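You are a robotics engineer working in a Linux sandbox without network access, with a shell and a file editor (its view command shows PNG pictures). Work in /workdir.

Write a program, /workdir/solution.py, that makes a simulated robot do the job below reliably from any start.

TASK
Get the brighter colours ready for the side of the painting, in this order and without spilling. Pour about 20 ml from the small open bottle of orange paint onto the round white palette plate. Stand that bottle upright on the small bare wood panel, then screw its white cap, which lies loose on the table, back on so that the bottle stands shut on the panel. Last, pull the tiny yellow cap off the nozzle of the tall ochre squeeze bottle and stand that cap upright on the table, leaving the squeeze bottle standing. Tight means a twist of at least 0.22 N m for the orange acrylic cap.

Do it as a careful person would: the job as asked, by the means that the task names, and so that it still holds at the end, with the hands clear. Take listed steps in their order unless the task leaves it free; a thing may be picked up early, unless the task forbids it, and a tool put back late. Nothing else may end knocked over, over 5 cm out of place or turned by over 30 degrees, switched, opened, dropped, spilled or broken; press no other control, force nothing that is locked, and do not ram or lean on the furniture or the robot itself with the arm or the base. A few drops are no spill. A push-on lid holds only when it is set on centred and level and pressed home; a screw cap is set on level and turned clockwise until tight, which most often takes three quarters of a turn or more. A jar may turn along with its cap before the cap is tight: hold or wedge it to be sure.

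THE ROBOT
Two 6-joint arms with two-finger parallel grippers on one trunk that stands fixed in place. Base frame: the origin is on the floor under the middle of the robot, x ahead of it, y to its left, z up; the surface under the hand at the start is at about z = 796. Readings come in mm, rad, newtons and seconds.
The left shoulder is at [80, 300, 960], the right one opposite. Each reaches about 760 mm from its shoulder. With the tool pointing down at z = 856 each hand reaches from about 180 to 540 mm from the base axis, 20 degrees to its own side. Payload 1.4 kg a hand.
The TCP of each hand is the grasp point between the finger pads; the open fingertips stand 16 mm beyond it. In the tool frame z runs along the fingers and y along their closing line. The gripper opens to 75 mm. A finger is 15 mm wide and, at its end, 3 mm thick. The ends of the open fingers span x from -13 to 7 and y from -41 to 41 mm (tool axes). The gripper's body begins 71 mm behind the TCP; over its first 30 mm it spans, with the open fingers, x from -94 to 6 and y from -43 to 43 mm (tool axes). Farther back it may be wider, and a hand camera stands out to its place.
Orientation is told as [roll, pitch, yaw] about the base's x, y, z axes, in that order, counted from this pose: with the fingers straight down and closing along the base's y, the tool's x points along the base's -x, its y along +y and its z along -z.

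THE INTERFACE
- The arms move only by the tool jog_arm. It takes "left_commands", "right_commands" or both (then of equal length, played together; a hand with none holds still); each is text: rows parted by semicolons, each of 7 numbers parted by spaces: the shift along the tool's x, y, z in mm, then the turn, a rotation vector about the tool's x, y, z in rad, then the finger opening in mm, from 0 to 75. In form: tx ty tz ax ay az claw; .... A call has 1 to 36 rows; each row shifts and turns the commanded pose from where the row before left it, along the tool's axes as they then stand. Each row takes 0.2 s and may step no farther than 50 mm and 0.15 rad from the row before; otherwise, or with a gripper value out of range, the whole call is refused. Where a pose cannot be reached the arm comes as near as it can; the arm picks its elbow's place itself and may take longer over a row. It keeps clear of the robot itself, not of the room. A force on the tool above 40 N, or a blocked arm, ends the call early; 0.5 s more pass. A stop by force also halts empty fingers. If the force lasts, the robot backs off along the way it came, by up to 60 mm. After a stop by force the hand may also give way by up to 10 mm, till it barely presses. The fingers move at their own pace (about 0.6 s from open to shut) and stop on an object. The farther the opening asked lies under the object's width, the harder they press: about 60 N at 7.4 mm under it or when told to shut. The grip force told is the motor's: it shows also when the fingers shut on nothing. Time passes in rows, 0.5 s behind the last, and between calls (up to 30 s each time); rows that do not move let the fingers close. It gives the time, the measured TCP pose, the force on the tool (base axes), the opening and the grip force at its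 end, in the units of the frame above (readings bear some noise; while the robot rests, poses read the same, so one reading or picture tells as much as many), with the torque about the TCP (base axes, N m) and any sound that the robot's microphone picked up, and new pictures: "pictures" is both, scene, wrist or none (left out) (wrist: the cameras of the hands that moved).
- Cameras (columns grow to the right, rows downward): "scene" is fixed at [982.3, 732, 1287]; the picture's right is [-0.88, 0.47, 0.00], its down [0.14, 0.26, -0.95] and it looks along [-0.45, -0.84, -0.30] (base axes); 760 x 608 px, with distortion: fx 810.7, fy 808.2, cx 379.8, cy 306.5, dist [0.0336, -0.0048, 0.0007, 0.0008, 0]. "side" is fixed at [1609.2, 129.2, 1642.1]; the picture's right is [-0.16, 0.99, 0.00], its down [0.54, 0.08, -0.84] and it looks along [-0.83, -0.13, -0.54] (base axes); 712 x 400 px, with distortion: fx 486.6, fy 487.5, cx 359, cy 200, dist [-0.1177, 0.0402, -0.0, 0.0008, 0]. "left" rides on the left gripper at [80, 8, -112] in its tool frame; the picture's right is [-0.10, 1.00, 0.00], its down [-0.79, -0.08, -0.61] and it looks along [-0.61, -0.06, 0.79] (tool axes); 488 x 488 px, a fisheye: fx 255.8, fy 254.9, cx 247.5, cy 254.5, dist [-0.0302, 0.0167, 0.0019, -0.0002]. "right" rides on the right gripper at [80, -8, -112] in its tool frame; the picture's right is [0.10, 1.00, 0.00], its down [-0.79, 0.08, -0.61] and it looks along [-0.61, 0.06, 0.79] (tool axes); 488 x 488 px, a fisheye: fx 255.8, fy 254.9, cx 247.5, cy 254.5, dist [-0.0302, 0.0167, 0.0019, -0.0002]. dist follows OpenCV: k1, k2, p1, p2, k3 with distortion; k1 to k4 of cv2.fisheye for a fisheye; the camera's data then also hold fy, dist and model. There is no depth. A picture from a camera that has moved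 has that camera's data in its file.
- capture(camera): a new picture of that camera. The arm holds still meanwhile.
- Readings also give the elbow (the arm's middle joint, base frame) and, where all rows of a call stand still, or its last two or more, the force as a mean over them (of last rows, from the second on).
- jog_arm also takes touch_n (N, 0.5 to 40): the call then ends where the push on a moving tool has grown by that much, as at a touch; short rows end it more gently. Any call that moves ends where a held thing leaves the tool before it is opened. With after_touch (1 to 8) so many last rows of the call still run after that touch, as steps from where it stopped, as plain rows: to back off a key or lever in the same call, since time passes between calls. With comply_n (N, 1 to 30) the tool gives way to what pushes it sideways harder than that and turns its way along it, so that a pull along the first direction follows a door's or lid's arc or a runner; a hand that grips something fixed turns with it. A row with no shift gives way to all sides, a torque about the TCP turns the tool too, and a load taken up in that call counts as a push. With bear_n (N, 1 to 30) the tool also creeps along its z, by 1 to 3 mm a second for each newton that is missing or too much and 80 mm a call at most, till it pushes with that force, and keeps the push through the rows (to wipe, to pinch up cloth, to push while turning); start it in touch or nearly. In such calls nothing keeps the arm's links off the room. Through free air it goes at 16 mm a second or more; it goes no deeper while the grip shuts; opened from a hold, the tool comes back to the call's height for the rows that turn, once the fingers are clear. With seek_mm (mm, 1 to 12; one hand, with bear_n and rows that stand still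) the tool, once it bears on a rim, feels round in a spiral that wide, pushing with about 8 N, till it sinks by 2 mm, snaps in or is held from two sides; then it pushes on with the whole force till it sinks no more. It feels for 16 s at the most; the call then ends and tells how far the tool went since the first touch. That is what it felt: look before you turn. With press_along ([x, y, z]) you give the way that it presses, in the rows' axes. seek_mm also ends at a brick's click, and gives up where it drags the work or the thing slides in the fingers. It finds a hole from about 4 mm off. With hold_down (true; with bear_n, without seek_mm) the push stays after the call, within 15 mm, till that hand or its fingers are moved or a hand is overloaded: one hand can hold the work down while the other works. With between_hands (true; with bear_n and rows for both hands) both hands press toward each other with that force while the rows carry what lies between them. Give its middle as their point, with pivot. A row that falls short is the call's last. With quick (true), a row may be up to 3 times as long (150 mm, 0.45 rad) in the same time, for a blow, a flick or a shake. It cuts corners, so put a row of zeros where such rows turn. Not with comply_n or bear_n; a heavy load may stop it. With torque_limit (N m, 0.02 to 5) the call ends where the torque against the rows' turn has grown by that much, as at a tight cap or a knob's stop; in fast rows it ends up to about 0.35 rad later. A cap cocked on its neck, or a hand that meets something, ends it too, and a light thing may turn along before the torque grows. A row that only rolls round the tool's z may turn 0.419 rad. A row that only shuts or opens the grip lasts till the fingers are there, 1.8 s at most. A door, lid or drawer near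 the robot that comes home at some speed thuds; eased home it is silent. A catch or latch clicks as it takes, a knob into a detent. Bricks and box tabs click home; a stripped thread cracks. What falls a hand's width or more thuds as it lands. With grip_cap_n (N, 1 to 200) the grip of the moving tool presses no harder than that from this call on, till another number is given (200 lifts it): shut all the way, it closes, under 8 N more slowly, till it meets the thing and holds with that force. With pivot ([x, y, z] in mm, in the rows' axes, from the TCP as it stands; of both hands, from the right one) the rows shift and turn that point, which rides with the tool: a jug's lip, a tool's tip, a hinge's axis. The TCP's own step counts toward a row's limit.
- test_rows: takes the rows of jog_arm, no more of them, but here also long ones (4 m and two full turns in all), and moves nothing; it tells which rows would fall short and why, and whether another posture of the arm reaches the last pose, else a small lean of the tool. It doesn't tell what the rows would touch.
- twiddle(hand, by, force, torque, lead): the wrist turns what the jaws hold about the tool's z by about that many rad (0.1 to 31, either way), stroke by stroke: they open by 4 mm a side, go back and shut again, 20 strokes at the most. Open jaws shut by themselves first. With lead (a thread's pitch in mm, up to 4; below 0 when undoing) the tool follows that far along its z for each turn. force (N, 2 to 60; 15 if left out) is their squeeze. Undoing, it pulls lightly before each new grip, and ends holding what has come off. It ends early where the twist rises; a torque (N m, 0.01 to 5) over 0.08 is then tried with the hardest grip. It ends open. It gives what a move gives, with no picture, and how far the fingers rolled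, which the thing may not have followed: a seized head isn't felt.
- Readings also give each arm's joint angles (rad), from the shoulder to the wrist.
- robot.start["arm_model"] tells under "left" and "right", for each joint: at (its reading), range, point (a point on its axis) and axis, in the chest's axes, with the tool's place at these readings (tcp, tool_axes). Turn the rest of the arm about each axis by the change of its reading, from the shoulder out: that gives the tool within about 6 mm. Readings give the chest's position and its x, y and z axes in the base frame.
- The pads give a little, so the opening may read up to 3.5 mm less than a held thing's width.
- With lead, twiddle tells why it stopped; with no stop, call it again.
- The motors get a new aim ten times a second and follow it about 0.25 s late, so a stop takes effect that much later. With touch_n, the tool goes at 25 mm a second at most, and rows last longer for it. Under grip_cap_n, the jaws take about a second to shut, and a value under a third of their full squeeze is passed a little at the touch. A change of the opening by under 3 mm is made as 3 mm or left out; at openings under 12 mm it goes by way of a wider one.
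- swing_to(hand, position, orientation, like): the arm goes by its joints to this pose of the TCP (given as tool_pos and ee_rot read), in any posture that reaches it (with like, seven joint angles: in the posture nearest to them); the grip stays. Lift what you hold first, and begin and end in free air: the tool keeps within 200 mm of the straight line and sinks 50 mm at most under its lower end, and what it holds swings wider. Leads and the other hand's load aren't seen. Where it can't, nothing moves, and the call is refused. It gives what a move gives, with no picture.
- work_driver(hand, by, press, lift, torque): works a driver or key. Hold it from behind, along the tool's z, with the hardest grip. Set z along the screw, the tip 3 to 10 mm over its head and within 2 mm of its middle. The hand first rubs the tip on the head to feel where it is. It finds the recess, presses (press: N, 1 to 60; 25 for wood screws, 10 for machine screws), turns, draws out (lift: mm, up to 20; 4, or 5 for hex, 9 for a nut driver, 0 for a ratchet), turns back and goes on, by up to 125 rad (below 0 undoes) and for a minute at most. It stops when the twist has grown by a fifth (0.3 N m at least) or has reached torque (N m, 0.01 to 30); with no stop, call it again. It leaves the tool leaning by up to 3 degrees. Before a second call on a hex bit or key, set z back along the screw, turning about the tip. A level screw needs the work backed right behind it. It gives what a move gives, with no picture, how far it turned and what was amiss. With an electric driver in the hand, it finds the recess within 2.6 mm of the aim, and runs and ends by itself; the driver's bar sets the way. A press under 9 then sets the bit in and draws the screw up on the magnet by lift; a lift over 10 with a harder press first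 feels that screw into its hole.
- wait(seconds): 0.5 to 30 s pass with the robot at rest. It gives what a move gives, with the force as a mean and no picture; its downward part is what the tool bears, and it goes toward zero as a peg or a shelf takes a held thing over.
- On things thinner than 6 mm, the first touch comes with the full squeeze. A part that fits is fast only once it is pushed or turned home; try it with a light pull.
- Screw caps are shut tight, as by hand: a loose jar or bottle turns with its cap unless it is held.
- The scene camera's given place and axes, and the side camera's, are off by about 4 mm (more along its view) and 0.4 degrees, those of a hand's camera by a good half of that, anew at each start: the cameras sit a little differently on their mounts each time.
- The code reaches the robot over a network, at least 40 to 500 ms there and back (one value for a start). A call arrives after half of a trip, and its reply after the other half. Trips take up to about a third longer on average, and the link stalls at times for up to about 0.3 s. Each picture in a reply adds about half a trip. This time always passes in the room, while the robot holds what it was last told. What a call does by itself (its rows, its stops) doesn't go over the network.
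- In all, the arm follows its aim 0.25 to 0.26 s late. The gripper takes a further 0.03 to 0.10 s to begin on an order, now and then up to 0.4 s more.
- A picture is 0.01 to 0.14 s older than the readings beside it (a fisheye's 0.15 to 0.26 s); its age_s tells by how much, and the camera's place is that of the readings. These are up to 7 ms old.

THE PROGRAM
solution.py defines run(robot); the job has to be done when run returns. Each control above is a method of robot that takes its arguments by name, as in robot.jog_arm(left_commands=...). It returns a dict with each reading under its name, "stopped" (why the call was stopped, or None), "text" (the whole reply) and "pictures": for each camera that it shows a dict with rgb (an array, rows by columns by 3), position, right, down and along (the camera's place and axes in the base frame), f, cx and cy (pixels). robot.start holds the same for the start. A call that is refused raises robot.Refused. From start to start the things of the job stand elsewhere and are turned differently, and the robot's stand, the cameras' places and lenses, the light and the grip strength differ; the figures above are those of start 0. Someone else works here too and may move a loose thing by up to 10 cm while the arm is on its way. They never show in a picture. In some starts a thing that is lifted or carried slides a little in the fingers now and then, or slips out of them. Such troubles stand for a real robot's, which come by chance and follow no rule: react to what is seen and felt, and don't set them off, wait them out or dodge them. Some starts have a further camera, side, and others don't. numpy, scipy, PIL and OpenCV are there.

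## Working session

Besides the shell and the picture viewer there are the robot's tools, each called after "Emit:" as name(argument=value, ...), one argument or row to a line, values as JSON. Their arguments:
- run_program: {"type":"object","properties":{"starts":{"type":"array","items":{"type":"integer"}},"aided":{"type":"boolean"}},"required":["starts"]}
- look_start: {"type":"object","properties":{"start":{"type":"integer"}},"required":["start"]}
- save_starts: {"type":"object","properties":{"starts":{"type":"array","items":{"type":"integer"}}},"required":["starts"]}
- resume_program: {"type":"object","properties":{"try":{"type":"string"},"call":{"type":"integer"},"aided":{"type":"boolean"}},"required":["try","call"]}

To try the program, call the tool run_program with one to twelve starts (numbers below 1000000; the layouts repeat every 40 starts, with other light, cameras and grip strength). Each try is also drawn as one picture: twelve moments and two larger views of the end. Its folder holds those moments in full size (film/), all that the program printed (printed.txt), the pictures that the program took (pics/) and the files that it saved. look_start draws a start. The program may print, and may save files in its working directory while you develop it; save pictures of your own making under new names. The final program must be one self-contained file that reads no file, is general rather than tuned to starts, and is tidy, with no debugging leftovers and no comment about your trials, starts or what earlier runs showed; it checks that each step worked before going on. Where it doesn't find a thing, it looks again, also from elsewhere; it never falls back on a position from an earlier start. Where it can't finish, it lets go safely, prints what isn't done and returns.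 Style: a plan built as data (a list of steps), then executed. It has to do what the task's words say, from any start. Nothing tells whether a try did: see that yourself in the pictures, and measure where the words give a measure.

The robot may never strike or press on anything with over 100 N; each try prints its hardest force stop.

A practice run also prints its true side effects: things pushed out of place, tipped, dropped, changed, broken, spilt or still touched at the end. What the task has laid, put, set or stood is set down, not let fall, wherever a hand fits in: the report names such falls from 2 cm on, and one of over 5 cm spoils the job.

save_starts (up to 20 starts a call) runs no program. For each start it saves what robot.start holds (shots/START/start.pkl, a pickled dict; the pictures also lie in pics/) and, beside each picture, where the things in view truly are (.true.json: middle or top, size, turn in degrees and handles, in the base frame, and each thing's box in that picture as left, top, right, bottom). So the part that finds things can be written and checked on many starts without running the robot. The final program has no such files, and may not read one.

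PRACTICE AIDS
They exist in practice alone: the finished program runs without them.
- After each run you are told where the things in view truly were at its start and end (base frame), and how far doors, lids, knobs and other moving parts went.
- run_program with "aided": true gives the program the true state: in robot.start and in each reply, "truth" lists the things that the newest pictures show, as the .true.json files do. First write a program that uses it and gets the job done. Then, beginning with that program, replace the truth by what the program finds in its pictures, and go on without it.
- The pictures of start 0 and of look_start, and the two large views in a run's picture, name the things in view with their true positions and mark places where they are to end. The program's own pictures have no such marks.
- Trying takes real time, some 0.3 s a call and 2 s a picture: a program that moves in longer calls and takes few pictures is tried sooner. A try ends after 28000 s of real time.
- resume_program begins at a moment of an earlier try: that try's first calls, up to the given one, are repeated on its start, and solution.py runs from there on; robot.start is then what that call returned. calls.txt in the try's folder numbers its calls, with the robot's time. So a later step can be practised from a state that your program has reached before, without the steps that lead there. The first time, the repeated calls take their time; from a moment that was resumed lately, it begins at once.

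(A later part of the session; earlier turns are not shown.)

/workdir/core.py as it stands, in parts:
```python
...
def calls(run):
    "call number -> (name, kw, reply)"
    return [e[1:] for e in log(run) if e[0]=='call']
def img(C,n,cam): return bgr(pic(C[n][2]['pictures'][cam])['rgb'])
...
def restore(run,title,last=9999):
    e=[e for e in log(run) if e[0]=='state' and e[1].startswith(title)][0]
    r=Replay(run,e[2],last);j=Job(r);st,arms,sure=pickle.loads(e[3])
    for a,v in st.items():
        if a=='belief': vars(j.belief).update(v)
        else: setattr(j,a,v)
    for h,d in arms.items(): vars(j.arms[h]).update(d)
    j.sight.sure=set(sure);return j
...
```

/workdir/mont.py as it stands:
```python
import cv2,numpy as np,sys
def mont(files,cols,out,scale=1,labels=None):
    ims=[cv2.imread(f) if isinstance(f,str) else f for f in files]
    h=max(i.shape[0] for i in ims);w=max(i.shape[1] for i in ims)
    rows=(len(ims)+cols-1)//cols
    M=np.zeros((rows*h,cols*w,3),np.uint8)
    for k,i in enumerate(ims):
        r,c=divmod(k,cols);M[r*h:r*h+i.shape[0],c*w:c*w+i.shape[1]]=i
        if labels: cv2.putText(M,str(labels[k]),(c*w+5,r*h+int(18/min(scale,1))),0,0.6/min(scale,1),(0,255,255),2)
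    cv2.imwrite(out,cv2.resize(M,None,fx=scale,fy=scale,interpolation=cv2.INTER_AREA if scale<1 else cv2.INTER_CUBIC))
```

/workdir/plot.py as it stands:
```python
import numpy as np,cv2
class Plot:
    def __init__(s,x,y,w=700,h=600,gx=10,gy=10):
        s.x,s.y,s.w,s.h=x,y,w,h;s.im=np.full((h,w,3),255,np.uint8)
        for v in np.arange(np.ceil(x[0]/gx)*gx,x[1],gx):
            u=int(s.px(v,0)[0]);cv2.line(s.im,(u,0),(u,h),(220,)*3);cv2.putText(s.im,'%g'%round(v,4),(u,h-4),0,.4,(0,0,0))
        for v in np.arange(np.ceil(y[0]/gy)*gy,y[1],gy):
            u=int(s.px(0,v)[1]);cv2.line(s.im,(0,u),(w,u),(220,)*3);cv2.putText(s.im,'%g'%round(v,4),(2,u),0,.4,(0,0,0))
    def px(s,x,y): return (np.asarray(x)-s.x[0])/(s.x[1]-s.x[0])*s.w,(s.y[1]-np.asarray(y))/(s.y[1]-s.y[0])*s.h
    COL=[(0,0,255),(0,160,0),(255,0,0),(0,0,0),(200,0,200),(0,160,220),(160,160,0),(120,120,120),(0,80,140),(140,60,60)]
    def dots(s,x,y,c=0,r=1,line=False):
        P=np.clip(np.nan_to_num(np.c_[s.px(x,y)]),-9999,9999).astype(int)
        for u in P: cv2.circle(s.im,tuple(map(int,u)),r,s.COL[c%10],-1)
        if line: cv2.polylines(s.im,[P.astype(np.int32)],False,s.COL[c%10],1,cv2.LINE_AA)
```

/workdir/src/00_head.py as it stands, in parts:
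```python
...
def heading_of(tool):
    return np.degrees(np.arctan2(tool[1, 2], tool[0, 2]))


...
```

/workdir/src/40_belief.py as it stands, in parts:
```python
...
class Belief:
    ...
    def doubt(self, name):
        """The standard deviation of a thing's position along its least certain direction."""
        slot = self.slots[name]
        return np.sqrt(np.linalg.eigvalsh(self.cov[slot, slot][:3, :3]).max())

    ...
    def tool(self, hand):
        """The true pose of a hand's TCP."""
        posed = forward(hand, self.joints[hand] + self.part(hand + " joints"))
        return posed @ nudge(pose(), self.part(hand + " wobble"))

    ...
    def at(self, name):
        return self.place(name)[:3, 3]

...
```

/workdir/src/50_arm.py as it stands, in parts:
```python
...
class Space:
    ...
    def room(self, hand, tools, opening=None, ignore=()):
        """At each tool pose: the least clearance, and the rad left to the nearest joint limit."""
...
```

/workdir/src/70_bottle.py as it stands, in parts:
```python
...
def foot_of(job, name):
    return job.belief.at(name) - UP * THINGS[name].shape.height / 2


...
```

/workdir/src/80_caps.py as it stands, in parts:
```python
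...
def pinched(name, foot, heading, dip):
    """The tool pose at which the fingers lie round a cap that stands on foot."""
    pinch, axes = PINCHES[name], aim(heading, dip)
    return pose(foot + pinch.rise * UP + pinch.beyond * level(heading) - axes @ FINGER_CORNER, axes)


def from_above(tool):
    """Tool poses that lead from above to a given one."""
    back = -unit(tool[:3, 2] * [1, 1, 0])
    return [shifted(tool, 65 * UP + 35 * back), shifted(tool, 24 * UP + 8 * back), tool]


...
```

Emit:
run_program(
  starts=[5,8,10,11],
  aided=true,
)

```text
start 5: the program ran to its end; ended at 158 s after 93 calls; force stops 0; side effects: none; picture: runs/018_start5/film.png
truly, at the start (base frame, mm): orange acrylic bottle middle [394.0, -9.0, 871.0], turned 66.0 degrees; palette plate middle [800.0, -202.0, 816.0], turned -90.0 degrees; bare wood panel middle [508.0, -243.0, 804.0], turned -4.0 degrees; yellow paint squeeze bottle middle [631.0, -317.0, 903.0], turned 96.0 degrees; green flat brush middle [452.0, 357.0, 810.0], turned 28.0 degrees; orange acrylic cap middle [500.0, -360.0, 808.0], turned -90.0 degrees; nozzle cap middle [631.0, -317.0, 1005.0], turned 96.0 degrees; black pencil middle [605.0, 488.0, 804.0], turned 4.0 degrees; red tube plug middle [546.0, 546.0, 810.0], turned 12.0 degrees; gesso jar lid middle [488.0, 588.0, 829.0], turned -90.0 degrees; gesso jar middle [488.0, 588.0, 816.0], turned -90.0 degrees; paper towel roll middle [691.0, -413.0, 939.0], turned -90.0 degrees; taped painting middle [670.0, 158.0, 802.0], turned -92.0 degrees; clear brush guard middle [617.0, 532.0, 806.0], turned 13.0 degrees; roll's loose sheet middle [689.0, -448.0, 940.0], its own corners [[732.0, -407.0, 801.0], [636.0, -438.0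, 800.0], [627.0, -429.0, 1076.0], [726.0, -396.0, 1078.0]], 7% lying open; brown pointed brush middle [623.0, 564.0, 808.0], turned -168.0 degrees
truly, at the end (base frame, mm): orange acrylic bottle middle [498.0, -228.0, 875.0], turned -66.0 degrees; palette plate middle [800.0, -202.0, 816.0], turned -90.0 degrees; bare wood panel middle [508.0, -243.0, 804.0], turned -4.0 degrees; yellow paint squeeze bottle middle [631.0, -317.0, 903.0], turned 96.0 degrees; nozzle cap middle [631.0, -317.0, 1005.0], turned 96.0 degrees; orange acrylic cap middle [500.0, -360.0, 808.0], turned -90.0 degrees; paper towel roll middle [691.0, -413.0, 939.0], turned -90.0 degrees; roll's loose sheet middle [689.0, -448.0, 940.0], its own corners [[732.0, -407.0, 801.0], [636.0, -438.0, 800.0], [627.0, -429.0, 1076.0], [726.0, -396.0, 1078.0]], 7% lying open; taped painting middle [670.0, 158.0, 802.0], turned -92.0 degrees
truly, parts that move: pail's wire loop turns from 0 (shut) to 85 (open) degrees: -0 at the start, -0 to -0 on the way, -0 at the end
About 21 ml of paint lie on the plate.
  failed: hold the bottle with the left hand - the fingers did not close on the bottle (call 93)
Could not hold the bottle with the left hand: the fingers did not close on the bottle.
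Not done: hold the bottle with the left hand; take the white cap; set the white cap on the neck; screw the white cap tight; let go of the bottle; pull the yellow cap off; stand the yellow cap on the table; take the hands away

start 8: the program ran to its end; ended at 145 s after 89 calls; force stops 0; side effects: orange acrylic is still touched; picture: runs/018_start8/film.png
truly, at the start (base frame, mm): orange acrylic bottle middle [470.0, -20.0, 871.0], turned -90.0 degrees; palette plate middle [750.0, -152.0, 816.0], turned -90.0 degrees; bare wood panel middle [457.0, -183.0, 804.0], turned -102.0 degrees; yellow paint squeeze bottle middle [605.0, -262.0, 903.0], turned -90.0 degrees; orange acrylic cap middle [450.0, -310.0, 808.0], turned -90.0 degrees; green flat brush middle [402.0, 407.0, 810.0], turned 28.0 degrees; nozzle cap middle [605.0, -262.0, 1005.0], turned -90.0 degrees; taped painting middle [620.0, 208.0, 802.0], turned -92.0 degrees; paper towel roll middle [641.0, -363.0, 939.0], turned -90.0 degrees; roll's loose sheet middle [639.0, -398.0, 940.0], its own corners [[682.0, -357.0, 801.0], [586.0, -388.0, 800.0], [577.0, -379.0, 1076.0], [676.0, -346.0, 1078.0]], 7% lying open; black pencil middle [555.0, 538.0, 804.0], turned 4.0 degrees; red tube plug middle [496.0, 596.0, 810.0], turned 12.0 degrees; clear brush guard middle [567.0, 582.0, 806.0], turned 13.0 degrees; gesso jar lid middle [438.0, 638.0, 829.0], turned -90.0 degrees; gesso jar middle [438.0, 638.0, 816.0], turned -90.0 degrees; brown pointed brush middle [573.0, 614.0, 808.0], turned -168.0 degrees
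truly, at the end (base frame, mm): orange acrylic bottle middle [461.0, -185.0, 876.0], turned 159.0 degrees; palette plate middle [750.0, -152.0, 816.0], turned -90.0 degrees; bare wood panel middle [457.0, -183.0, 804.0], turned -102.0 degrees; yellow paint squeeze bottle middle [605.0, -262.0, 903.0], turned -90.0 degrees; orange acrylic cap middle [450.0, -310.0, 808.0], turned -90.0 degrees; nozzle cap middle [605.0, -262.0, 1005.0], turned -90.0 degrees; paper towel roll middle [641.0, -363.0, 939.0], turned -90.0 degrees; roll's loose sheet middle [639.0, -398.0, 940.0], its own corners [[682.0, -357.0, 801.0], [586.0, -388.0, 800.0], [577.0, -379.0, 1076.0], [676.0, -346.0, 1078.0]], 7% lying open; taped painting middle [620.0, 208.0, 802.0], turned -92.0 degrees; black flat brush middle [772.0, -401.0, 902.0], turned 87.0 degrees; water pail middle [800.0, -348.0, 856.0], turned -90.0 degrees; wide wash brush middle [795.0, -405.0, 901.0], turned 80.0 degrees; green flat brush middle [402.0, 407.0, 810.0], turned 28.0 degrees
truly, parts that move: pail's wire loop turns from 0 (shut) to 85 (open) degrees: -0 at the start, -0 to -0 on the way, -0 at the end
About 18 ml of paint lie on the plate.
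  failed: take the white cap - there is no room to reach the cap (call 89)
Could not take the white cap: there is no room to reach the cap.
Not done: take the white cap; set the white cap on the neck; screw the white cap tight; let go of the bottle; pull the yellow cap off; stand the yellow cap on the table; take the hands away

start 10: the program ran to its end; ended at 448 s after 226 calls; force stops 0; side effects: none; picture: runs/018_start10/film.png
truly, at the start (base frame, mm): orange acrylic bottle middle [397.0, -66.0, 871.0], turned -170.0 degrees; palette plate middle [800.0, -202.0, 816.0], turned -90.0 degrees; bare wood panel middle [490.0, -235.0, 804.0], turned 0.0 degrees; yellow paint squeeze bottle middle [607.0, -270.0, 903.0], turned -105.0 degrees; green flat brush middle [452.0, 357.0, 810.0], turned 28.0 degrees; orange acrylic cap middle [500.0, -360.0, 808.0], turned -90.0 degrees; nozzle cap middle [607.0, -270.0, 1005.0], turned -105.0 degrees; black pencil middle [605.0, 488.0, 804.0], turned 4.0 degrees; red tube plug middle [546.0, 546.0, 810.0], turned 12.0 degrees; gesso jar lid middle [488.0, 588.0, 829.0], turned -90.0 degrees; gesso jar middle [488.0, 588.0, 816.0], turned -90.0 degrees; paper towel roll middle [691.0, -413.0, 939.0], turned -90.0 degrees; taped painting middle [670.0, 158.0, 802.0], turned -92.0 degrees; clear brush guard middle [617.0, 532.0, 806.0], turned 13.0 degrees; roll's loose sheet middle [689.0, -448.0, 940.0], its own corners [[732.0, -407.0, 801.0], [636.0, -438.0, 800.0], [627.0, -429.0, 1076.0], [726.0, -396.0, 1078.0]], 7% lying open; brown pointed brush middle [623.0, 564.0, 808.0], turned -168.0 degrees
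truly, at the end (base frame, mm): orange acrylic bottle middle [468.0, -233.0, 875.0], turned 154.0 degrees; palette plate middle [800.0, -202.0, 816.0], turned -90.0 degrees; bare wood panel middle [490.0, -235.0, 804.0], turned 0.0 degrees; yellow paint squeeze bottle middle [607.0, -270.0, 903.0], turned -105.0 degrees; orange acrylic cap middle [468.0, -233.0, 937.0], turned 27.0 degrees; green flat brush middle [452.0, 357.0, 810.0], turned 28.0 degrees; nozzle cap middle [503.0, -361.0, 805.0], turned -55.0 degrees; paper towel roll middle [691.0, -413.0, 939.0], turned -90.0 degrees; roll's loose sheet middle [689.0, -448.0, 940.0], its own corners [[732.0, -407.0, 801.0], [636.0, -438.0, 800.0], [627.0, -429.0, 1076.0], [726.0, -396.0, 1078.0]], 7% lying open; black pencil middle [605.0, 488.0, 804.0], turned 4.0 degrees; red tube plug middle [546.0, 546.0, 810.0], turned 12.0 degrees; taped painting middle [670.0, 158.0, 802.0], turned -92.0 degrees; gesso jar lid middle [488.0, 588.0, 829.0], turned -90.0 degrees; gesso jar middle [488.0, 588.0, 816.0], turned -90.0 degrees; clear brush guard middle [617.0, 532.0, 806.0], turned 13.0 degrees; brown pointed brush middle [623.0, 564.0, 808.0], turned -168.0 degrees
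truly, parts that move: pail's wire loop turns from 0 (shut) to 85 (open) degrees: -0 at the start, -0 to -0 on the way, -0 at the end
About 20 ml of paint lie on the plate.
The white cap is tight: it stood a twist of 0.87 N m.
All done.

start 11: the program ran to its end; ended at 33 s after 20 calls; force stops 0; side effects: orange acrylic is still touched; picture: runs/018_start11/film.png
truly, at the start (base frame, mm): orange acrylic bottle middle [354.0, 70.0, 871.0], turned 78.0 degrees; palette plate middle [750.0, -152.0, 816.0], turned -90.0 degrees; bare wood panel middle [472.0, -194.0, 804.0], turned 12.0 degrees; yellow paint squeeze bottle middle [605.0, -262.0, 903.0], turned -90.0 degrees; orange acrylic cap middle [450.0, -310.0, 808.0], turned -90.0 degrees; green flat brush middle [402.0, 407.0, 810.0], turned 28.0 degrees; nozzle cap middle [605.0, -262.0, 1005.0], turned -90.0 degrees; taped painting middle [620.0, 208.0, 802.0], turned -92.0 degrees; paper towel roll middle [641.0, -363.0, 939.0], turned -90.0 degrees; roll's loose sheet middle [639.0, -398.0, 940.0], its own corners [[682.0, -357.0, 801.0], [586.0, -388.0, 800.0], [577.0, -379.0, 1076.0], [676.0, -346.0, 1078.0]], 7% lying open; black pencil middle [555.0, 538.0, 804.0], turned 4.0 degrees; red tube plug middle [496.0, 596.0, 810.0], turned 12.0 degrees; clear brush guard middle [567.0, 582.0, 806.0], turned 13.0 degrees; gesso jar lid middle [438.0, 638.0, 829.0], turned -90.0 degrees; gesso jar middle [438.0, 638.0, 816.0], turned -90.0 degrees; brown pointed brush middle [573.0, 614.0, 808.0], turned -168.0 degrees
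truly, at the end (base frame, mm): orange acrylic bottle middle [353.0, 66.0, 872.0], turned 77.0 degrees; palette plate middle [750.0, -152.0, 816.0], turned -90.0 degrees; bare wood panel middle [472.0, -194.0, 804.0], turned 12.0 degrees; yellow paint squeeze bottle middle [605.0, -262.0, 903.0], turned -90.0 degrees; green flat brush middle [402.0, 407.0, 810.0], turned 28.0 degrees; taped painting middle [620.0, 208.0, 802.0], turned -92.0 degrees; black pencil middle [555.0, 538.0, 804.0], turned 4.0 degrees; red tube plug middle [496.0, 596.0, 810.0], turned 12.0 degrees; clear brush guard middle [567.0, 582.0, 806.0], turned 13.0 degrees; gesso jar lid middle [438.0, 638.0, 829.0], turned -90.0 degrees; gesso jar middle [438.0, 638.0, 816.0], turned -90.0 degrees; brown pointed brush middle [573.0, 614.0, 808.0], turned -168.0 degrees; clear brush tube middle [571.0, 613.0, 810.0], turned 12.0 degrees; pink eraser middle [525.0, 654.0, 806.0], turned -76.0 degrees; orange acrylic cap middle [450.0, -310.0, 808.0], turned -90.0 degrees; nozzle cap middle [605.0, -262.0, 1005.0], turned -90.0 degrees
  failed: take the orange bottle - the right arm was stopped: stopped in row 6 (right hand): the held thing left the tool; the commanded pose is now the measured one (call 20)
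Could not take the orange bottle: the right arm was stopped: stopped in row 6 (right hand): the held thing left the tool; the commanded pose is now the measured one.
Not done: take the orange bottle; pour 20 ml on the plate; stand the bottle on the panel; hold the bottle with the left hand; take the white cap; set the white cap on the neck; screw the white cap tight; let go of the bottle; pull the yellow cap off; stand the yellow cap on the table; take the hands away
```

View /workdir/runs/018_start10/film.png

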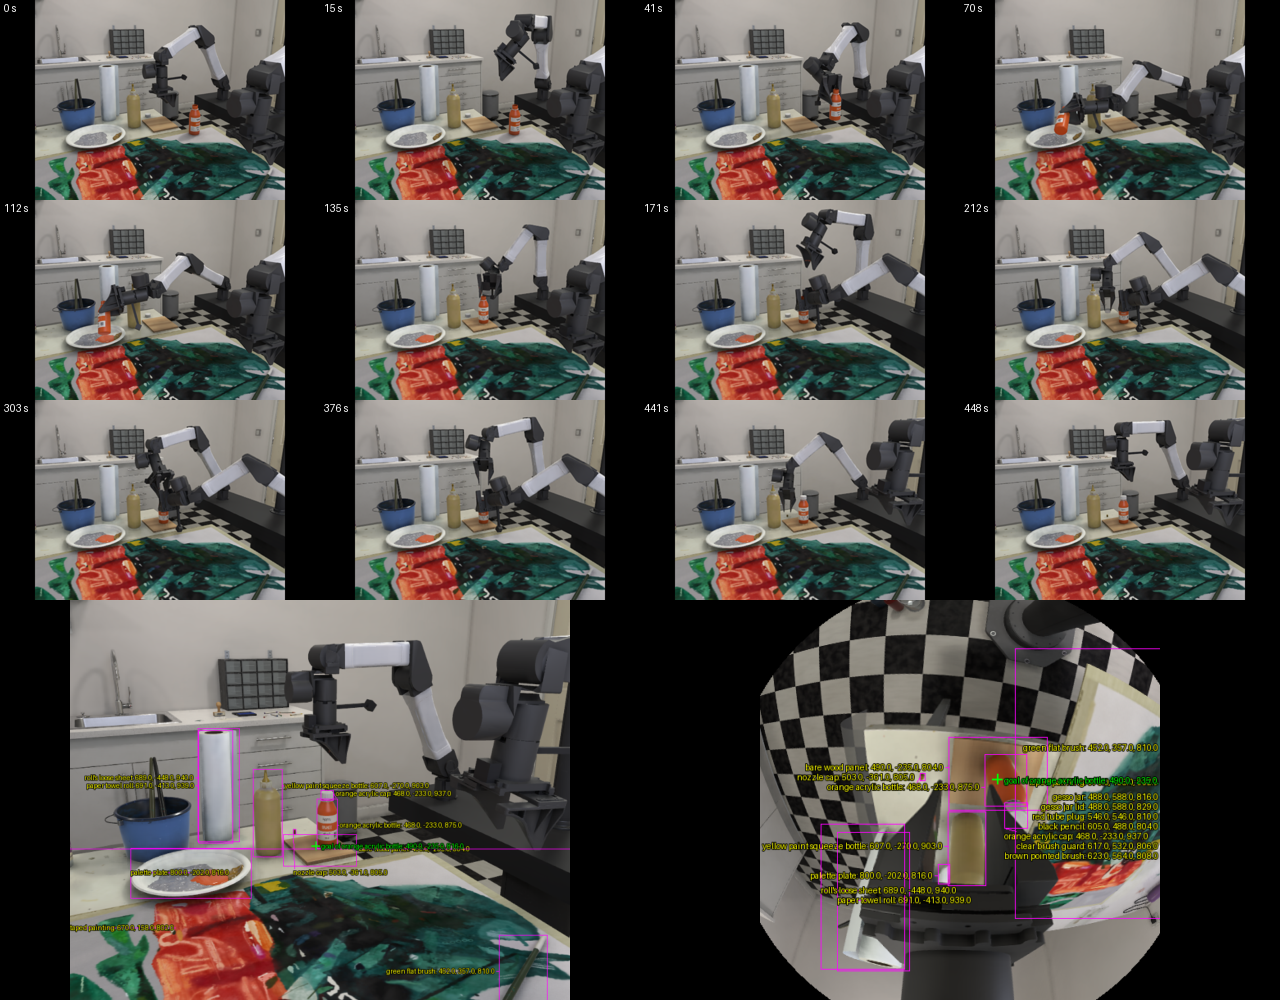

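```bash
cd /workdir && tail -12 runs/018_start11/trace.txt | cut -c1-220; echo; sed -n '/== hold/,$p' runs/018_start5/trace.txt | cut -c1-200 | head -70
```

```text
   fuse #16 right right share 0.95 n 112 [-0.6 -0.   0.2  0.1  0.2  0. ] 
   fuse #16 right room share 0.35 n 105 [ 0.   0.   0.   0.2  0.  -0.6] 
   fuse #16 right bottle share 0.98 n 125 [-2.1  2.9  1.2 -0.9 -0.4 -0.1] 
 #17 r t 27.7 tcp [351.1  70.3 888.9] cmd-q [ 0.1  0.7 -0.7 -0.3 -0.   0.1] gap 75.0 F [-3.3, -3.1, 1.7] M [0.02, 0.0, 0.05]   off [ 1.4  0.3 -0.7 -0.  -0.   0.1]
   fuse #18 right right share 0.93 n 110 [-0.4 -1.2  0.3  0.3  0.2  0.2] 
   fuse #18 right room share 0.36 n 102 [ 0.  -0.   0.   0.4  0.4 -0.6] 
   fuse #18 right bottle share 0.90 n 106 [-0.7  3.3  2.  -0.7 -0.5 -0.2] 
 #19 r t 30.5 tcp [352.2  70.2 888.7] cmd-q [ 0.1  0.7 -0.5 -0.1 -0.1  0.1] gap 46.2 F [-2.0, -1.4, 1.7] M [-0.09, 0.02, 0.03] {'grip_cap_n': 45} 
   put bottle [352.3  71.2 872.8] ('right',)
 #20 r t 32.5 tcp [353.3  72.5 942.4] cmd-q [0. 0. 0. 0. 0. 0.] gap 22.4 F [-0.6, -0.1, -0.8] M [0.1, -0.08, 0.04]  stopped in row 6 (right hand): the held thing left the tool; the commanded pose is now the measured one
FAILED the right arm was stopped: stopped in row 6 (right hand): the held thing left the tool; the commanded pose is now the measured one
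-- err bottle [1, 8, 55] squeeze [1, 2, 4] plate [2, 4, 9] panel [3, 2, 0] roll [9, -1, 3] cap [3, 1, 0] | 15s l[0. 0. 0. 0. 0. 0.] r[ 0.5 -0.2 -0.   0.3 -1.2  2.3]

== hold the bottle with the left hand call 70
   fuse #71 scene bottle share 0.95 n 125 [ 2.  -2.6 -1.8  0.3 -0.2 -0. ] 
   fuse #71 scene squeeze share 0.89 n 128 [-2.1 -2.3 -0.8 -1.   0.9  0. ] 
   route [[400.0, -270.0, 1080.0]]
 #72 r t 132.2 tcp [ 402.7 -271.  1080.1] cmd-q [ 0.2  0.3 -0.7  0.8 -0.3  0.1] gap 75.1 F [-2.7, 0.4, -4.1] M [-0.03, -0.02, -0.04]   off [-2.7  1.  -0.1 -0.5 -0.3 -0.6]
   fuse #73 right right share 0.99 n 117 [-0.4 -0.1 -0.4 -0.2 -0.5 -0.1] 
   fuse #73 right room share 0.31 n 152 [ 0.   0.   0.   0.1  1.8 -0.7] 
   fuse #74 scene bottle share 0.96 n 126 [ 2.1  2.3  0.7  0.7 -0.4 -0. ] 
   fuse #74 scene squeeze share 0.90 n 130 [-2.8 -3.6 -1.3 -0.8  0.7  0. ] 
   route [[480.0, -146.0, 920.0]]
 #75 l t 138.1 tcp [ 478.7 -147.6  920.9] cmd-q [ 0.1  0.8 -0.2 -1.1 -0.7  0.2] gap 75.1 F [-3.7, 2.6, 1.4] M [0.07, 0.11, 0.11]   off [ 0.8  1.6 -1.  -0.3 -0.1 -0.2]
 #76 l t 139.7 tcp [ 478.7 -147.7  921. ] cmd-q [ 0.1  0.7 -0.1 -1.  -0.6  0.3] gap 75.1 F [-3.6, 3.2, 0.7] M [0.05, 0.07, 0.06]   off [ 0.8  1.7 -1.1 -0.2 -0.  -0.1]
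   fuse #77 left left share 1.00 n 118 [-1.   1.4  0.7 -0.2  0.3 -0.3] 
   fuse #77 left room share 0.33 n 104 [ 0.  -0.   0.   2.9  4.6 -1.4] 
   put bottle [ 527.4 -228.3  871.5] {}
   fuse #77 left bottle share 0.96 n 128 [-0.   0.   6.7  0.1  0.2  0. ] 
   fuse #78 right right share 1.00 n 118 [-0.  -0.4  0.  -0.1 -0.5 -0.1] 
   fuse #78 right room share 0.33 n 156 [ 0.   0.   0.   0.4  1.  -0.3] 
   fuse #78 right bottle share 0.91 n 105 [ -6.5   6.1 -14.3   1.8 -11.    0.5] REJECTED
   put bottle [ 493.2 -227.9  871.5] {}
   fuse #78 right bottle share 0.87 n 107 [ 0.1  0.   2.1 -0.5 -0.1  0.4] 
   fuse #79 scene bottle share 0.97 n 127 [-4.9  3.5  6.1  0.6 -0.3 -0.1] 
   fuse #79 scene squeeze share 0.90 n 130 [-2.7 -3.5 -1.5 -0.8  0.7  0. ] 
   route [[481.0, -147.0, 915.0]]
 #80 l t 143.8 tcp [ 480.3 -145.7  911.4] cmd-q [-0.3 -0.9  0.1  0.3  0.4 -0.3] gap 75.1 F [3.1, -2.8, -1.2] M [0.02, -0.03, -0.03]   off [ 0.3 -0.9  3.7 -0.  -0.1  0.1]
 #81 l t 145.4 tcp [ 473.5 -146.7  913.4] cmd-q [-0.3 -1.2  0.5 -0.5  0.5 -0.4] gap 75.1 F [4.6, -3.2, -1.2] M [0.01, 0.01, -0.07]   off [-0.1 -0.8  5.2 -0.3 -0.4  0.2]
   fuse #82 left left share 1.00 n 118 [-0.8 -0.1  0.3 -0.2  0.3 -0.2] 
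   fuse #82 left room share 0.34 n 110 [ 0.  -0.   0.  -0.  -0.2  2. ] 
   put bottle [ 522.2 -229.3  871.5] {}
   fuse #82 left bottle share 0.91 n 103 [-0.   0.1  0.5  0.8  0.5 -0.2] 
   fuse #83 right right share 1.00 n 118 [ 0.2 -0.4  0.2 -0.1 -0.6 -0.1] 
   fuse #83 right room share 0.33 n 160 [ 0.   0.   0.  -0.1  0.5  0.1] 
   fuse #83 right bottle share 0.91 n 105 [ -4.    8.7 -15.4   1.8 -11.2   0.3] REJECTED
   put bottle [ 490.9 -227.4  871.5] {}
   fuse #83 right bottle share 0.92 n 106 [ 27.9   6.9 -15.8   1.7 -11.1   0.6] REJECTED
   fuse #84 scene bottle share 0.97 n 127 [-1.3  2.2  5.2  0.5 -0.3 -0.1] 
   fuse #84 scene squeeze share 0.90 n 130 [-2.8 -3.7 -1.6 -0.8  0.7  0. ] 
   route [[484.0, -146.0, 915.0]]
 #85 l t 149.4 tcp [ 482.9 -145.3  913.1] cmd-q [ 0.2  0.7 -0.9  0.7 -0.4  0.3] gap 75.1 F [-5.6, 2.9, 1.5] M [0.02, -0.02, 0.07]   off [ 0.8 -0.5  1.9 -0.2 -0.1 -0.1]
 #86 l t 151.0 tcp [ 470.6 -156.1  911.1] cmd-q [-0.1 -0.7 -0.2 -0.1 -0.  -0.3] gap 75.1 F [3.4, -1.6, -1.3] M [0.02, 0.0, -0.1]   off [ 2.  -0.6  4.3 -0.3 -0.2 -0.1]
   fuse #87 left left share 1.00 n 118 [-0.3  0.5  0.2 -0.2  0.3 -0.2] 
   fuse #87 left room share 0.28 n 92 [ 0.  -0.   0.   1.   0.1  0.3] 
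   put bottle [ 522.4 -230.1  871.5] {}
   fuse #87 left bottle share 0.90 n 99 [-0.   0.1  1.1  0.8  0.6 -0.1] 
   fuse #88 right right share 1.00 n 118 [ 0.2 -0.5  0.3 -0.1 -0.6 -0.1] 
   fuse #88 right room share 0.31 n 146 [ 0.  -0.   0.   0.3  0.5 -0. ] 
   fuse #88 right bottle share 0.90 n 104 [ -3.4   9.6 -16.2   1.8 -11.    0.4] REJECTED
   put bottle [ 491.1 -227.3  871.5] {}
   fuse #88 right bottle share 0.85 n 104 [ 0.2  0.   0.5 -0.8 -0.1  0.4] 
   fuse #89 scene bottle share 0.97 n 127 [-1.7  2.2  5.2  0.5 -0.3 -0. ] 
   fuse #89 scene squeeze share 0.91 n 131 [-2.7 -3.5 -1.7 -0.8  0.7  0. ] 
   route [[484.0, -146.0, 915.0]]
 #90 l t 155.1 tcp [ 485.3 -146.8  915.4] cmd-q [ 0.3  0.4 -0.1  0.5 -0.4  0.4] gap 75.1 F [-9.0, 5.5, 1.0] M [-0.04, -0.05, 0.07]   off [-0.8  1.3 -0.3  0.1  0.1 -0.1]
 #91 l t 156.7 tcp [ 480.8 -147.5  912.1] cmd-q [-0.1 -1.4  0.7 -0.1  0.2 -0.2] gap 75.1 F [4.1, -2.3, -0.4] M [-0.03, -0.05, -0.04]   off [-0.1  0.8  5.9 -0.3 -0.3  0.1]
   fuse #92 left left share 1.00 n 118 [-0.7  0.5  0.5 -0.2  0.2 -0.2] 
   fuse #92 left room share 0.31 n 94 [ 0.   0.   0.   0.3 -0.   0.2] 
   put bottle [ 521.3 -230.1  871.5] {}
   fuse #92 left bottle share 0.95 n 123 [-0.   0.1  0.6  1.   0.5 -0.1] 
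   fuse #93 right right share 1.00 n 118 [ 0.2 -0.6  0.4 -0.1 -0.6 -0.1] 
   fuse #93 right room share 0.30 n 137 [0.  0.  0.  0.4 0.1 0.3] 
   fuse #93 right bottle share 0.91 n 105 [ -3.3   8.7 -16.5   1.6 -11.    0.4] REJECTED
   put bottle [ 490.3 -228.   871.5] {}
   fuse #93 right bottle share 0.87 n 107 [-0.1 -0.   0.2 -0.7 -0.2  0.6] 
FAILED the fingers did not close on the bottle
-- err bottle [-8, 0, -3] squeeze [-9, 1, 2] plate [-9, 1, 8] panel [-9, 0, 1] pail [-14, -2, 2] roll [7, -9, 1] cap [-10, 0, 0] | 33s l[ 0.4  0.2 -0.1 -4.2 -0.4  1.1] r[ 0.8 -0.2  0.4  2.6 -2.5  3.9]
```

```bash
cd /workdir && sed -n '/== hold/,$p' runs/018_start8/trace.txt | cut -c1-200 | tail -32; cat > t18.py <<'E'
from core import *
j=restore('018_start8','take the white');b=j.belief
print(b.at('cap'),b.at('bottle'),j.left.tool[:3,3],heading_of(j.left.tool),{n:round(b.doubt(n),1) for n in b.base})
for h in range(-80,101,10):
    W=np.array(from_above(pinched('cap',foot_of(j,'cap'),h,50)))
    print(h,*[j.space.room('right',W,50,ig)[0].round() for ig in [('table','cap'),('table','cap','left'),('table','cap','left','bottle'),('table','cap','left','bottle','squeeze','roll')]],j.space.room('right',W)[1])
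E
python3 t18.py
```

```text
   fuse #77 left left share 1.00 n 118 [-0.5 -0.1 -0.1 -0.   0.1  0.1] 
   fuse #77 left room share 0.35 n 96 [ 0.   0.  -0.  -0.2  0.3 -0.6] 
   fuse #77 left bottle share 0.91 n 102 [-1.1  0.5  1.   0.6  0.2 -0. ] 
 #78 l t 129.4 tcp [ 469.9 -177.2  885.5] cmd-q [-0.2  0.9 -0.7  0.2  0.1  0.2] gap 46.6 F [-1.9, 1.9, 1.9] M [0.05, 0.08, 0.01] {'grip_cap_n': 45} 
-- err bottle [6, 1, 0] squeeze [7, 1, 4] plate [8, 2, 9] panel [9, 0, 1] pail [4, -1, 2] roll [15, -2, 1] cap [9, 0, -1] | 24s l[-0.2  0.2  0.  -2.2  2.   3.7] r[ 1.5 -0.  -0.5 -1.2 -3.3 -0.3]
== take the white cap call 78
   fuse #79 right right share 1.00 n 118 [-0.2 -0.2  0.8 -0.2 -0.4 -0.1] 
   fuse #79 right room share 0.31 n 141 [ 0.  -0.   0.   0.6  0.6  0. ] 
   fuse #79 right cap share 0.93 n 78 [ 4.7 -6.1 -3.2 -0.4 -1.4 -0.7] 
   fuse #80 scene bottle share 0.66 n 85 [-4.4 -4.6 -4.2 -0.2  0.8 -0. ] 
   fuse #80 scene squeeze share 0.89 n 130 [-9.5 -9.9 -4.5 -2.7  1.8 -0.3] 
   route [[445.0, -350.0, 883.0]]
 #81 r t 133.9 tcp [ 445.9 -349.9  881.9] cmd-q [-0.3  0.9 -1.4  1.2  0.5 -0.8] gap 50.0 F [-3.5, 1.8, -0.7] M [-0.05, -0.02, -0.07]   off [-0.7 -0.2  1.2  0.7 -0.6  0.3]
 #82 r t 135.4 tcp [ 444.7 -350.9  880.3] cmd-q [-0.2 -0.5 -0.1  0.4  0.6 -0.7] gap 50.0 F [3.0, -1.1, 0.1] M [-0.03, 0.06, -0.04]   off [ 0.6  0.8  2.8  0.3 -0.3  0.4]
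   fuse #83 right room share 0.36 n 108 [ 0.  -0.   0.  -0.5 -0.4  0. ] 
   fuse #83 right cap share 0.67 n 56 [-5.7 -9.8 14.  10.6 -4.2 -3.8] REJECTED
   notice #83 right cap no [(np.float64(0.66), [246.0, 15.0]), (np.float64(0.65), [412.0, -8.0]), (np.float64(0.63), [315.0, -9.0]), (np.float64(0.4), [455.0, -316.0])]
   fuse #84 right room share 0.35 n 99 [-0.  -0.  -0.   0.7 -0.2 -0. ] 
   fuse #84 right cap share 0.65 n 55 [-5.6 -9.7 13.4  9.9 -4.4 -3.8] REJECTED
   put cap [412.5  -7.9 808. ] {}
   fuse #85 scene bottle share 0.67 n 86 [-5.7 -5.6 -4.7 -0.9  1.2  0. ] 
   fuse #85 scene squeeze share 0.97 n 141 [-12.  -12.5  -5.7  -1.2   0.5   0. ] 
   route [[344.0, -94.0, 897.0], [375.0, -25.0, 884.0]]
 #86 r t 142.4 tcp [375.  -26.1 884.1] cmd-q [-0.2  0.7 -0.8  0.1  0.3 -0.5] gap 50.0 F [-3.5, -2.3, 0.4] M [-0.04, 0.03, -0.06]   off [ 0.4  0.8  0.2 -0.   0.2  0.2]
 #87 r t 144.0 tcp [375.1 -26.  884.2] cmd-q [-0.3  0.7 -0.9  0.2  0.5 -0.3] gap 50.0 F [-3.0, -0.7, -0.5] M [-0.03, 0.04, -0.04]   off [ 0.3  0.7  0.1 -0.1  0.3  0.3]
   fuse #88 right room share 0.23 n 96 [-0.  -0.   0.  -0.3  0.5 -0.6] 
   notice #88 right cap no [(np.float64(0.55), [735.0, -162.0]), (np.float64(0.52), [845.0, -208.0]), (np.float64(0.4), [816.0, -127.0])]
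   fuse #89 right room share 0.26 n 112 [-0.   0.   0.  -0.2  0.  -0.5] 
   put cap [ 733.4 -161.2  808. ] {}
   fuse #89 right cap share 0.86 n 74 [214.  -63.6 -56.3  -0.1   3.2  -1.1] 
FAILED there is no room to reach the cap
-- err bottle [7, 1, 0] squeeze [7, 1, 4] plate [8, 2, 9] panel [9, 0, 1] pail [5, -1, 2] roll [15, -3, 1] cap [278, 129, -1] | 29s l[-0.2  0.2 -0.  -2.3  2.   3.7] r[ 1.6 -0.1 -0.5 -1.1 -3.3 -0.3]
[ 458.9  -310.21  807.16] [ 467.89 -183.5   876.18] [ 469.85 -177.21  885.48] -99.6838066628852 {'bottle': np.float64(1.8), 'squeeze': np.float64(1.5), 'plate': np.float64(1.6), 'panel': np.float64(1.4), 'pail': np.float64(2.2), 'roll': np.float64(3.9), 'cap': np.float64(1.8)}
-80 [-31. -12.  -8.] [ 5. -6. -7.] [63. 59. 55.] [90. 84. 79.] [0.37 0.46 0.49]
-70 [-1.  8.  9.] [ 6. 15.  9.] [74. 64. 63.] [103.  96.  89.] [0.6  0.69 0.72]
-60 [13. 17. 18.] [13. 17. 18.] [86. 71. 68.] [113. 104.  98.] [0.82 0.92 0.95]
-50 [17. 21. 24.] [17. 21. 24.] [95. 76. 72.] [117. 111. 103.] [0.99 0.98 0.96]
-40 [22. 26. 29.] [22. 26. 29.] [102.  80.  75.] [102.  99. 104.] [0.91 0.89 0.88]
-30 [31. 27. 30.] [31. 27. 30.] [86. 86. 79.] [ 86.  91. 105.] [0.82 0.82 0.81]
-20 [41. 30. 31.] [41. 30. 31.] [82. 91. 84.] [ 82.  91. 100.] [0.76 0.77 0.77]
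-10 [51. 35. 34.] [51. 35. 34.] [81. 90. 90.] [81. 90. 97.] [0.72 0.75 0.74]
0 [62. 41. 38.] [62. 41. 38.] [81. 90. 95.] [81. 90. 96.] [0.71 0.74 0.74]
10 [72. 48. 44.] [72. 48. 44.] [82. 90. 98.] [82. 90. 98.] [0.74 0.76 0.76]
20 [83. 56. 47.] [83. 56. 47.] [ 83.  91. 100.] [ 83.  91. 102.] [0.78 0.79 0.79]
30 [91. 62. 51.] [91. 62. 51.] [91. 92. 95.] [ 91.  92. 105.] [0.86 0.85 0.84]
40 [101.  67.  55.] [101.  67.  55.] [108.  96.  91.] [108. 104. 104.] [0.93 0.93 0.92]
50 [107.  73.  60.] [107.  73.  60.] [107.  92.  87.] [117. 108. 101.] [0.85 0.88 0.88]
60 [99. 78. 66.] [99. 78. 66.] [99. 87. 82.] [108. 100.  94.] [0.73 0.82 0.83]
70 [89. 80. 72.] [89. 80. 72.] [89. 80. 76.] [97. 90. 84.] [0.53 0.63 0.66]
80 [78. 67. 64.] [78. 67. 64.] [78. 67. 64.] [82. 78. 72.] [0.32 0.41 0.43]
90 [64. 53. 51.] [64. 53. 51.] [64. 53. 51.] [64. 68. 74.] [0.12 0.19 0.22]
100 [47. 40. 39.] [47. 40. 39.] [47. 40. 39.] [86. 85. 89.] [-0.07 -0.    0.02]
```

```bash
cd /workdir && grep -v "fuse" runs/018_start10/trace.txt | sed -n '/== set the white/,$p' | cut -c1-190 | sed 's/cmd-q \[[^]]*\]//' | awk 'NR<24 || NR>72'
```

```text
== set the white cap on the neck call 114
   notice #115 scene bottle no [(np.float64(0.13), [892.0, 131.0]), (np.float64(0.11), [463.0, -247.0])]
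   route [[466.0, -298.0, 981.0], [466.0, -234.0, 990.0]]
 #116 r t 218.2 tcp [ 466.2 -232.8  990.7]  gap 28.4 F [-6.0, -0.3, -2.8] M [0.03, 0.0, -0.04]   off [-0.2 -0.8 -0.8 -0.1  0.2  0. ]
 #117 r t 220.1 tcp [ 467.  -233.1  989.8]  gap 28.4 F [-5.1, -0.4, -2.4] M [0.0, -0.02, 0.02]   off [-1.  -0.5  0.2  0.  -0.   0.1]
 #120 r t 223.7 tcp [ 469.4 -240.   970.6]  gap 28.4 F [2.5, 0.1, 1.6] M [-0.06, 0.08, -0.01]   off [-1.8  0.5  0.3  0.3 -0.1  0.4]
 #123 r t 227.0 tcp [ 468.8 -242.8  962. ]  gap 28.4 F [5.5, -0.8, 0.7] M [-0.05, 0.05, -0.03]   off [-1.3  1.9  4.5  0.4 -0.5  0.3]
 #124 r t 228.8 tcp [ 468.5 -241.7  964.7]  gap 28.4 F [2.9, 0.0, -0.4] M [-0.05, -0.04, 0.02]   off [-1.   0.8  1.7  0.1 -0.2  0.3]
 #125 r t 230.6 tcp [ 466.4 -240.5  966.5]  gap 28.4 F [3.0, -0.3, -1.0] M [-0.07, 0.03, -0.06]   off [ 1.2 -0.5 -0.  -0.2 -0.4 -0.1]
 #128 r t 234.6 tcp [ 467.1 -240.   960.2]  gap 28.4 F [4.7, -1.9, 5.4] M [-0.05, 0.06, 0.01]   off [  0.4  -1.6 -12.7  -1.1   1.2   0.3]
 #129 r t 238.8 tcp [ 467.6 -239.   960.3]  gap 28.4 F [4.4, -1.6, 5.1] M [-0.07, 0.1, -0.01]   off [ -0.   -2.6 -12.7  -1.1   0.5   0.4]
 #130 r t 242.9 tcp [ 468.6 -238.5  960.2]  gap 28.4 F [4.0, -1.1, 5.5] M [-0.09, 0.14, -0.01]   off [ -1.1  -3.1 -12.7  -1.4   1.1   0.6]
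 #132 r t 245.4 tcp [ 467.4 -241.1  973.7]  gap 28.4 F [-5.3, 1.3, -1.1] M [0.05, -0.01, -0.03]   off [ 0.1 -0.9 -2.1 -0.8  0.2  0.3]
 #133 r t 247.1 tcp [ 467.3 -242.9  971.2]  gap 28.4 F [-1.5, 0.8, 0.6] M [0.06, 0.0, 0.03]   off [ 0.2  0.9  0.4  0.3 -0.1 -0.2]
 #136 r t 250.3 tcp [ 469.  -243.2  965.7]  gap 28.4 F [2.4, -0.2, 2.0] M [0.02, 0.02, -0.03]   off [-1.4  1.1  1.   0.4  0.   0.1]
 #137 r t 252.1 tcp [ 467.6 -242.4  965.9]  gap 28.4 F [-6.3, 0.7, -3.0] M [0.08, -0.02, -0.06]   off [-0.   0.3  0.9  0.  -0.1 -0.3]
 #140 r t 256.1 tcp [ 467.4 -242.   954. ]  gap 28.4 F [1.0, -0.6, 1.0] M [0.01, 0.06, -0.04]   off [ 0.1 -0.4 -6.2 -0.4  0.5 -0.1]
-- err bottle [0, -3, 0] squeeze [0, -1, 3] plate [1, -1, 10] panel [0, -2, 3] pail [25, -13, 0] roll [14, 2, -3] cap [0, -1, -3] | 53s l[-0.7 -1.5  2.7 -3.6  0.1 -3.7] r[-0.6  0.3 -0.4  1. 
== screw the white cap tight call 141
 #142 r t 259.0 tcp [ 467.  -242.   951.3]  gap 42.5 F [1.3, -0.3, 0.3] M [0.03, 0.0, 0.03] {'grip_cap_n': 20} 
   put cap [ 466.2 -236.2  941.4] {}
 #143 r t 262.2 tcp [ 467.3 -241.9  950.6]  gap 42.5 F [-2.9, -0.4, -1.1] M [0.04, -0.03, -0.02]   off [-0.5 -0.3  2.2 -0.1 -0.4  0.2]
 #145 r t 265.1 tcp [ 467.  -242.1  952.3]  gap 28.2 F [-2.6, -0.2, 0.1] M [0.09, -0.04, -0.01] {'grip_cap_n': 50} 
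 #204 r t 407.0 tcp [ 599.3 -272.2 1016.9]  gap 32.6 F [-0.2, -1.5, -0.9] M [-0.02, 0.09, 0.03]   off [ 0.2 -0.4  0.   0.2  0.   0.2]
 #206 r t 411.3 tcp [ 600.5 -272.7 1019.3]  gap 8.8 F [2.7, 0.3, 0.0] M [-0.05, 0.04, 0.01] {'grip_cap_n': 15} 
   put tip [ 606.7 -271.3 1005.9] ('right',)
 #207 r t 413.6 tcp [ 610.2 -272.4 1047.6]  gap 8.8 F [0.7, -0.1, -1.2] M [-0.05, 0.05, 0.02]   off [-10.8  -0.2 -22.6   0.2   4.    0.6]
 #208 r t 416.4 tcp [ 600.8 -271.1 1049.6]  gap 8.8 F [0.9, -0.3, 0.8] M [0.0, 0.0, 0.02]   off [-1.3 -1.5 -2.7  0.2  0.4  0.5]
-- err bottle [-1, -3, 0] squeeze [0, -1, 3] plate [0, -1, 10] panel [0, -2, 4] pail [25, -13, -1] roll [14, 2, -3] cap [-3, -2, 1] tip [-1, -1, 1] | 31s l[-0.6 -1.6  2.7 -3.5  0.1 -3.7] r[-
== stand the yellow cap on the table call 210
   route [[581.0, -326.0, 1043.0], [497.0, -367.0, 870.0]]
 #212 r t 423.6 tcp [ 493.8 -364.6  869.5]  gap 8.8 F [-1.9, 1.6, 0.6] M [-0.03, 0.04, -0.05]   off [ 3.4 -2.2  0.5  0.6 -0.   1.2]
 #213 r t 425.4 tcp [ 497.7 -366.8  870.6]  gap 8.8 F [-2.8, 2.1, -0.9] M [-0.06, -0.04, -0.05]   off [-0.5 -0.  -0.6  0.3 -0.2  0.1]
 #215 r t 428.1 tcp [ 498.  -366.5  834.1]  gap 8.8 F [0.4, -0.1, 2.1] M [-0.06, 0.06, 0.0]   off [-0.7 -0.6 -1.9  0.3  0.   0.1]
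 #217 r t 430.6 tcp [ 497.6 -367.2  828.3]  gap 8.8 F [-0.2, 1.4, 1.4] M [-0.03, 0.08, -0.04]   off [ 0.1 -0.3 -0.1  0.2 -0.2  0.2]
 #218 r t 432.6 tcp [ 497.5 -367.   818.5]  gap 8.8 F [0.2, 1.0, 2.3] M [-0.04, 0.05, -0.02]   off [ 0.2 -0.4 -1.3  0.3 -0.   0.3]
 #219 r t 434.4 tcp [ 499.  -366.9  818. ]  gap 8.8 F [-1.3, 0.9, 3.9] M [-0.07, 0.1, 0.01]   off [-1.2 -0.6 -4.7 -0.   0.3  0.2]
 #220 r t 436.1 tcp [ 499.5 -366.1  819.8]  gap 8.8 F [-3.3, 1.5, 0.4] M [-0.02, 0.0, 0.02]   off [-1.7 -1.4 -3.3 -0.1  0.2  0.1]
 #221 r t 438.2 tcp [ 499.6 -366.   819.9]  gap 31.9 F [-2.4, 1.6, 0.8] M [0.0, -0.01, -0.01] {'grip_cap_n': 20} 
   put tip [ 502.  -361.   805.4] {}
 #222 r t 440.1 tcp [ 498.6 -365.6  840.9]  gap 31.9 F [1.6, -1.1, -2.1] M [0.01, -0.01, 0.02]   off [-0.9 -1.9  0.6 -0.2 -0.3  0.1]
-- err bottle [-1, -3, 1] squeeze [0, -1, 3] plate [0, -2, 10] panel [0, -2, 4] pail [25, -13, -1] roll [14, 2, -3] cap [-3, -2, 1] tip [0, 1, -1] | 23s l[-0.6 -1.6  2.7 -3.5  0.1 -3.7] r[-0
== take the hands away call 223
 #224 r t 442.9 tcp [ 499.3 -366.4  889.7]  gap 31.9 F [1.5, 0.3, -2.0] M [0.05, 0.01, -0.01]   off [-1.6 -1.1  1.7 -0.2 -0.4  0. ]
   route [[398.0, -300.0, 1014.0]]
 #226 r t 447.5 tcp [ 396.  -297.8 1013.2]  gap 31.9 F [-3.1, -0.8, -1.9] M [0.04, -0.03, 0.04]   off [ 1.7 -2.   1.1 -0.2  0.1 -0.1]
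-- err bottle [-1, -3, 1] squeeze [0, -1, 3] plate [0, -2, 10] panel [0, -2, 4] pail [25, -13, -1] roll [14, 2, -3] cap [-3, -2, 1] tip [0, 1, -1] | 5s l[-0.6 -1.6  2.7 -3.5  0.1 -3.7] r[-0.
```

```bash
cd /workdir && cat > t18.py <<'E'
from core import *
C=calls('018_start8')
mont([img(C,79,'right'),img(C,83,'right'),img(C,88,'right')],3) if 0 else None
a=np.hstack([img(C,79,'right'),img(C,83,'right')]);b=cv2.resize(img(C,83,'right')[130:330,130:370],None,fx=4,fy=4,interpolation=cv2.INTER_CUBIC)
b=cv2.copyMakeBorder(b,0,0,0,a.shape[1]-b.shape[1],0);cv2.imwrite('v/a.png',np.vstack([a,b]))
E
python3 t18.py
```

```text
(no output)
```

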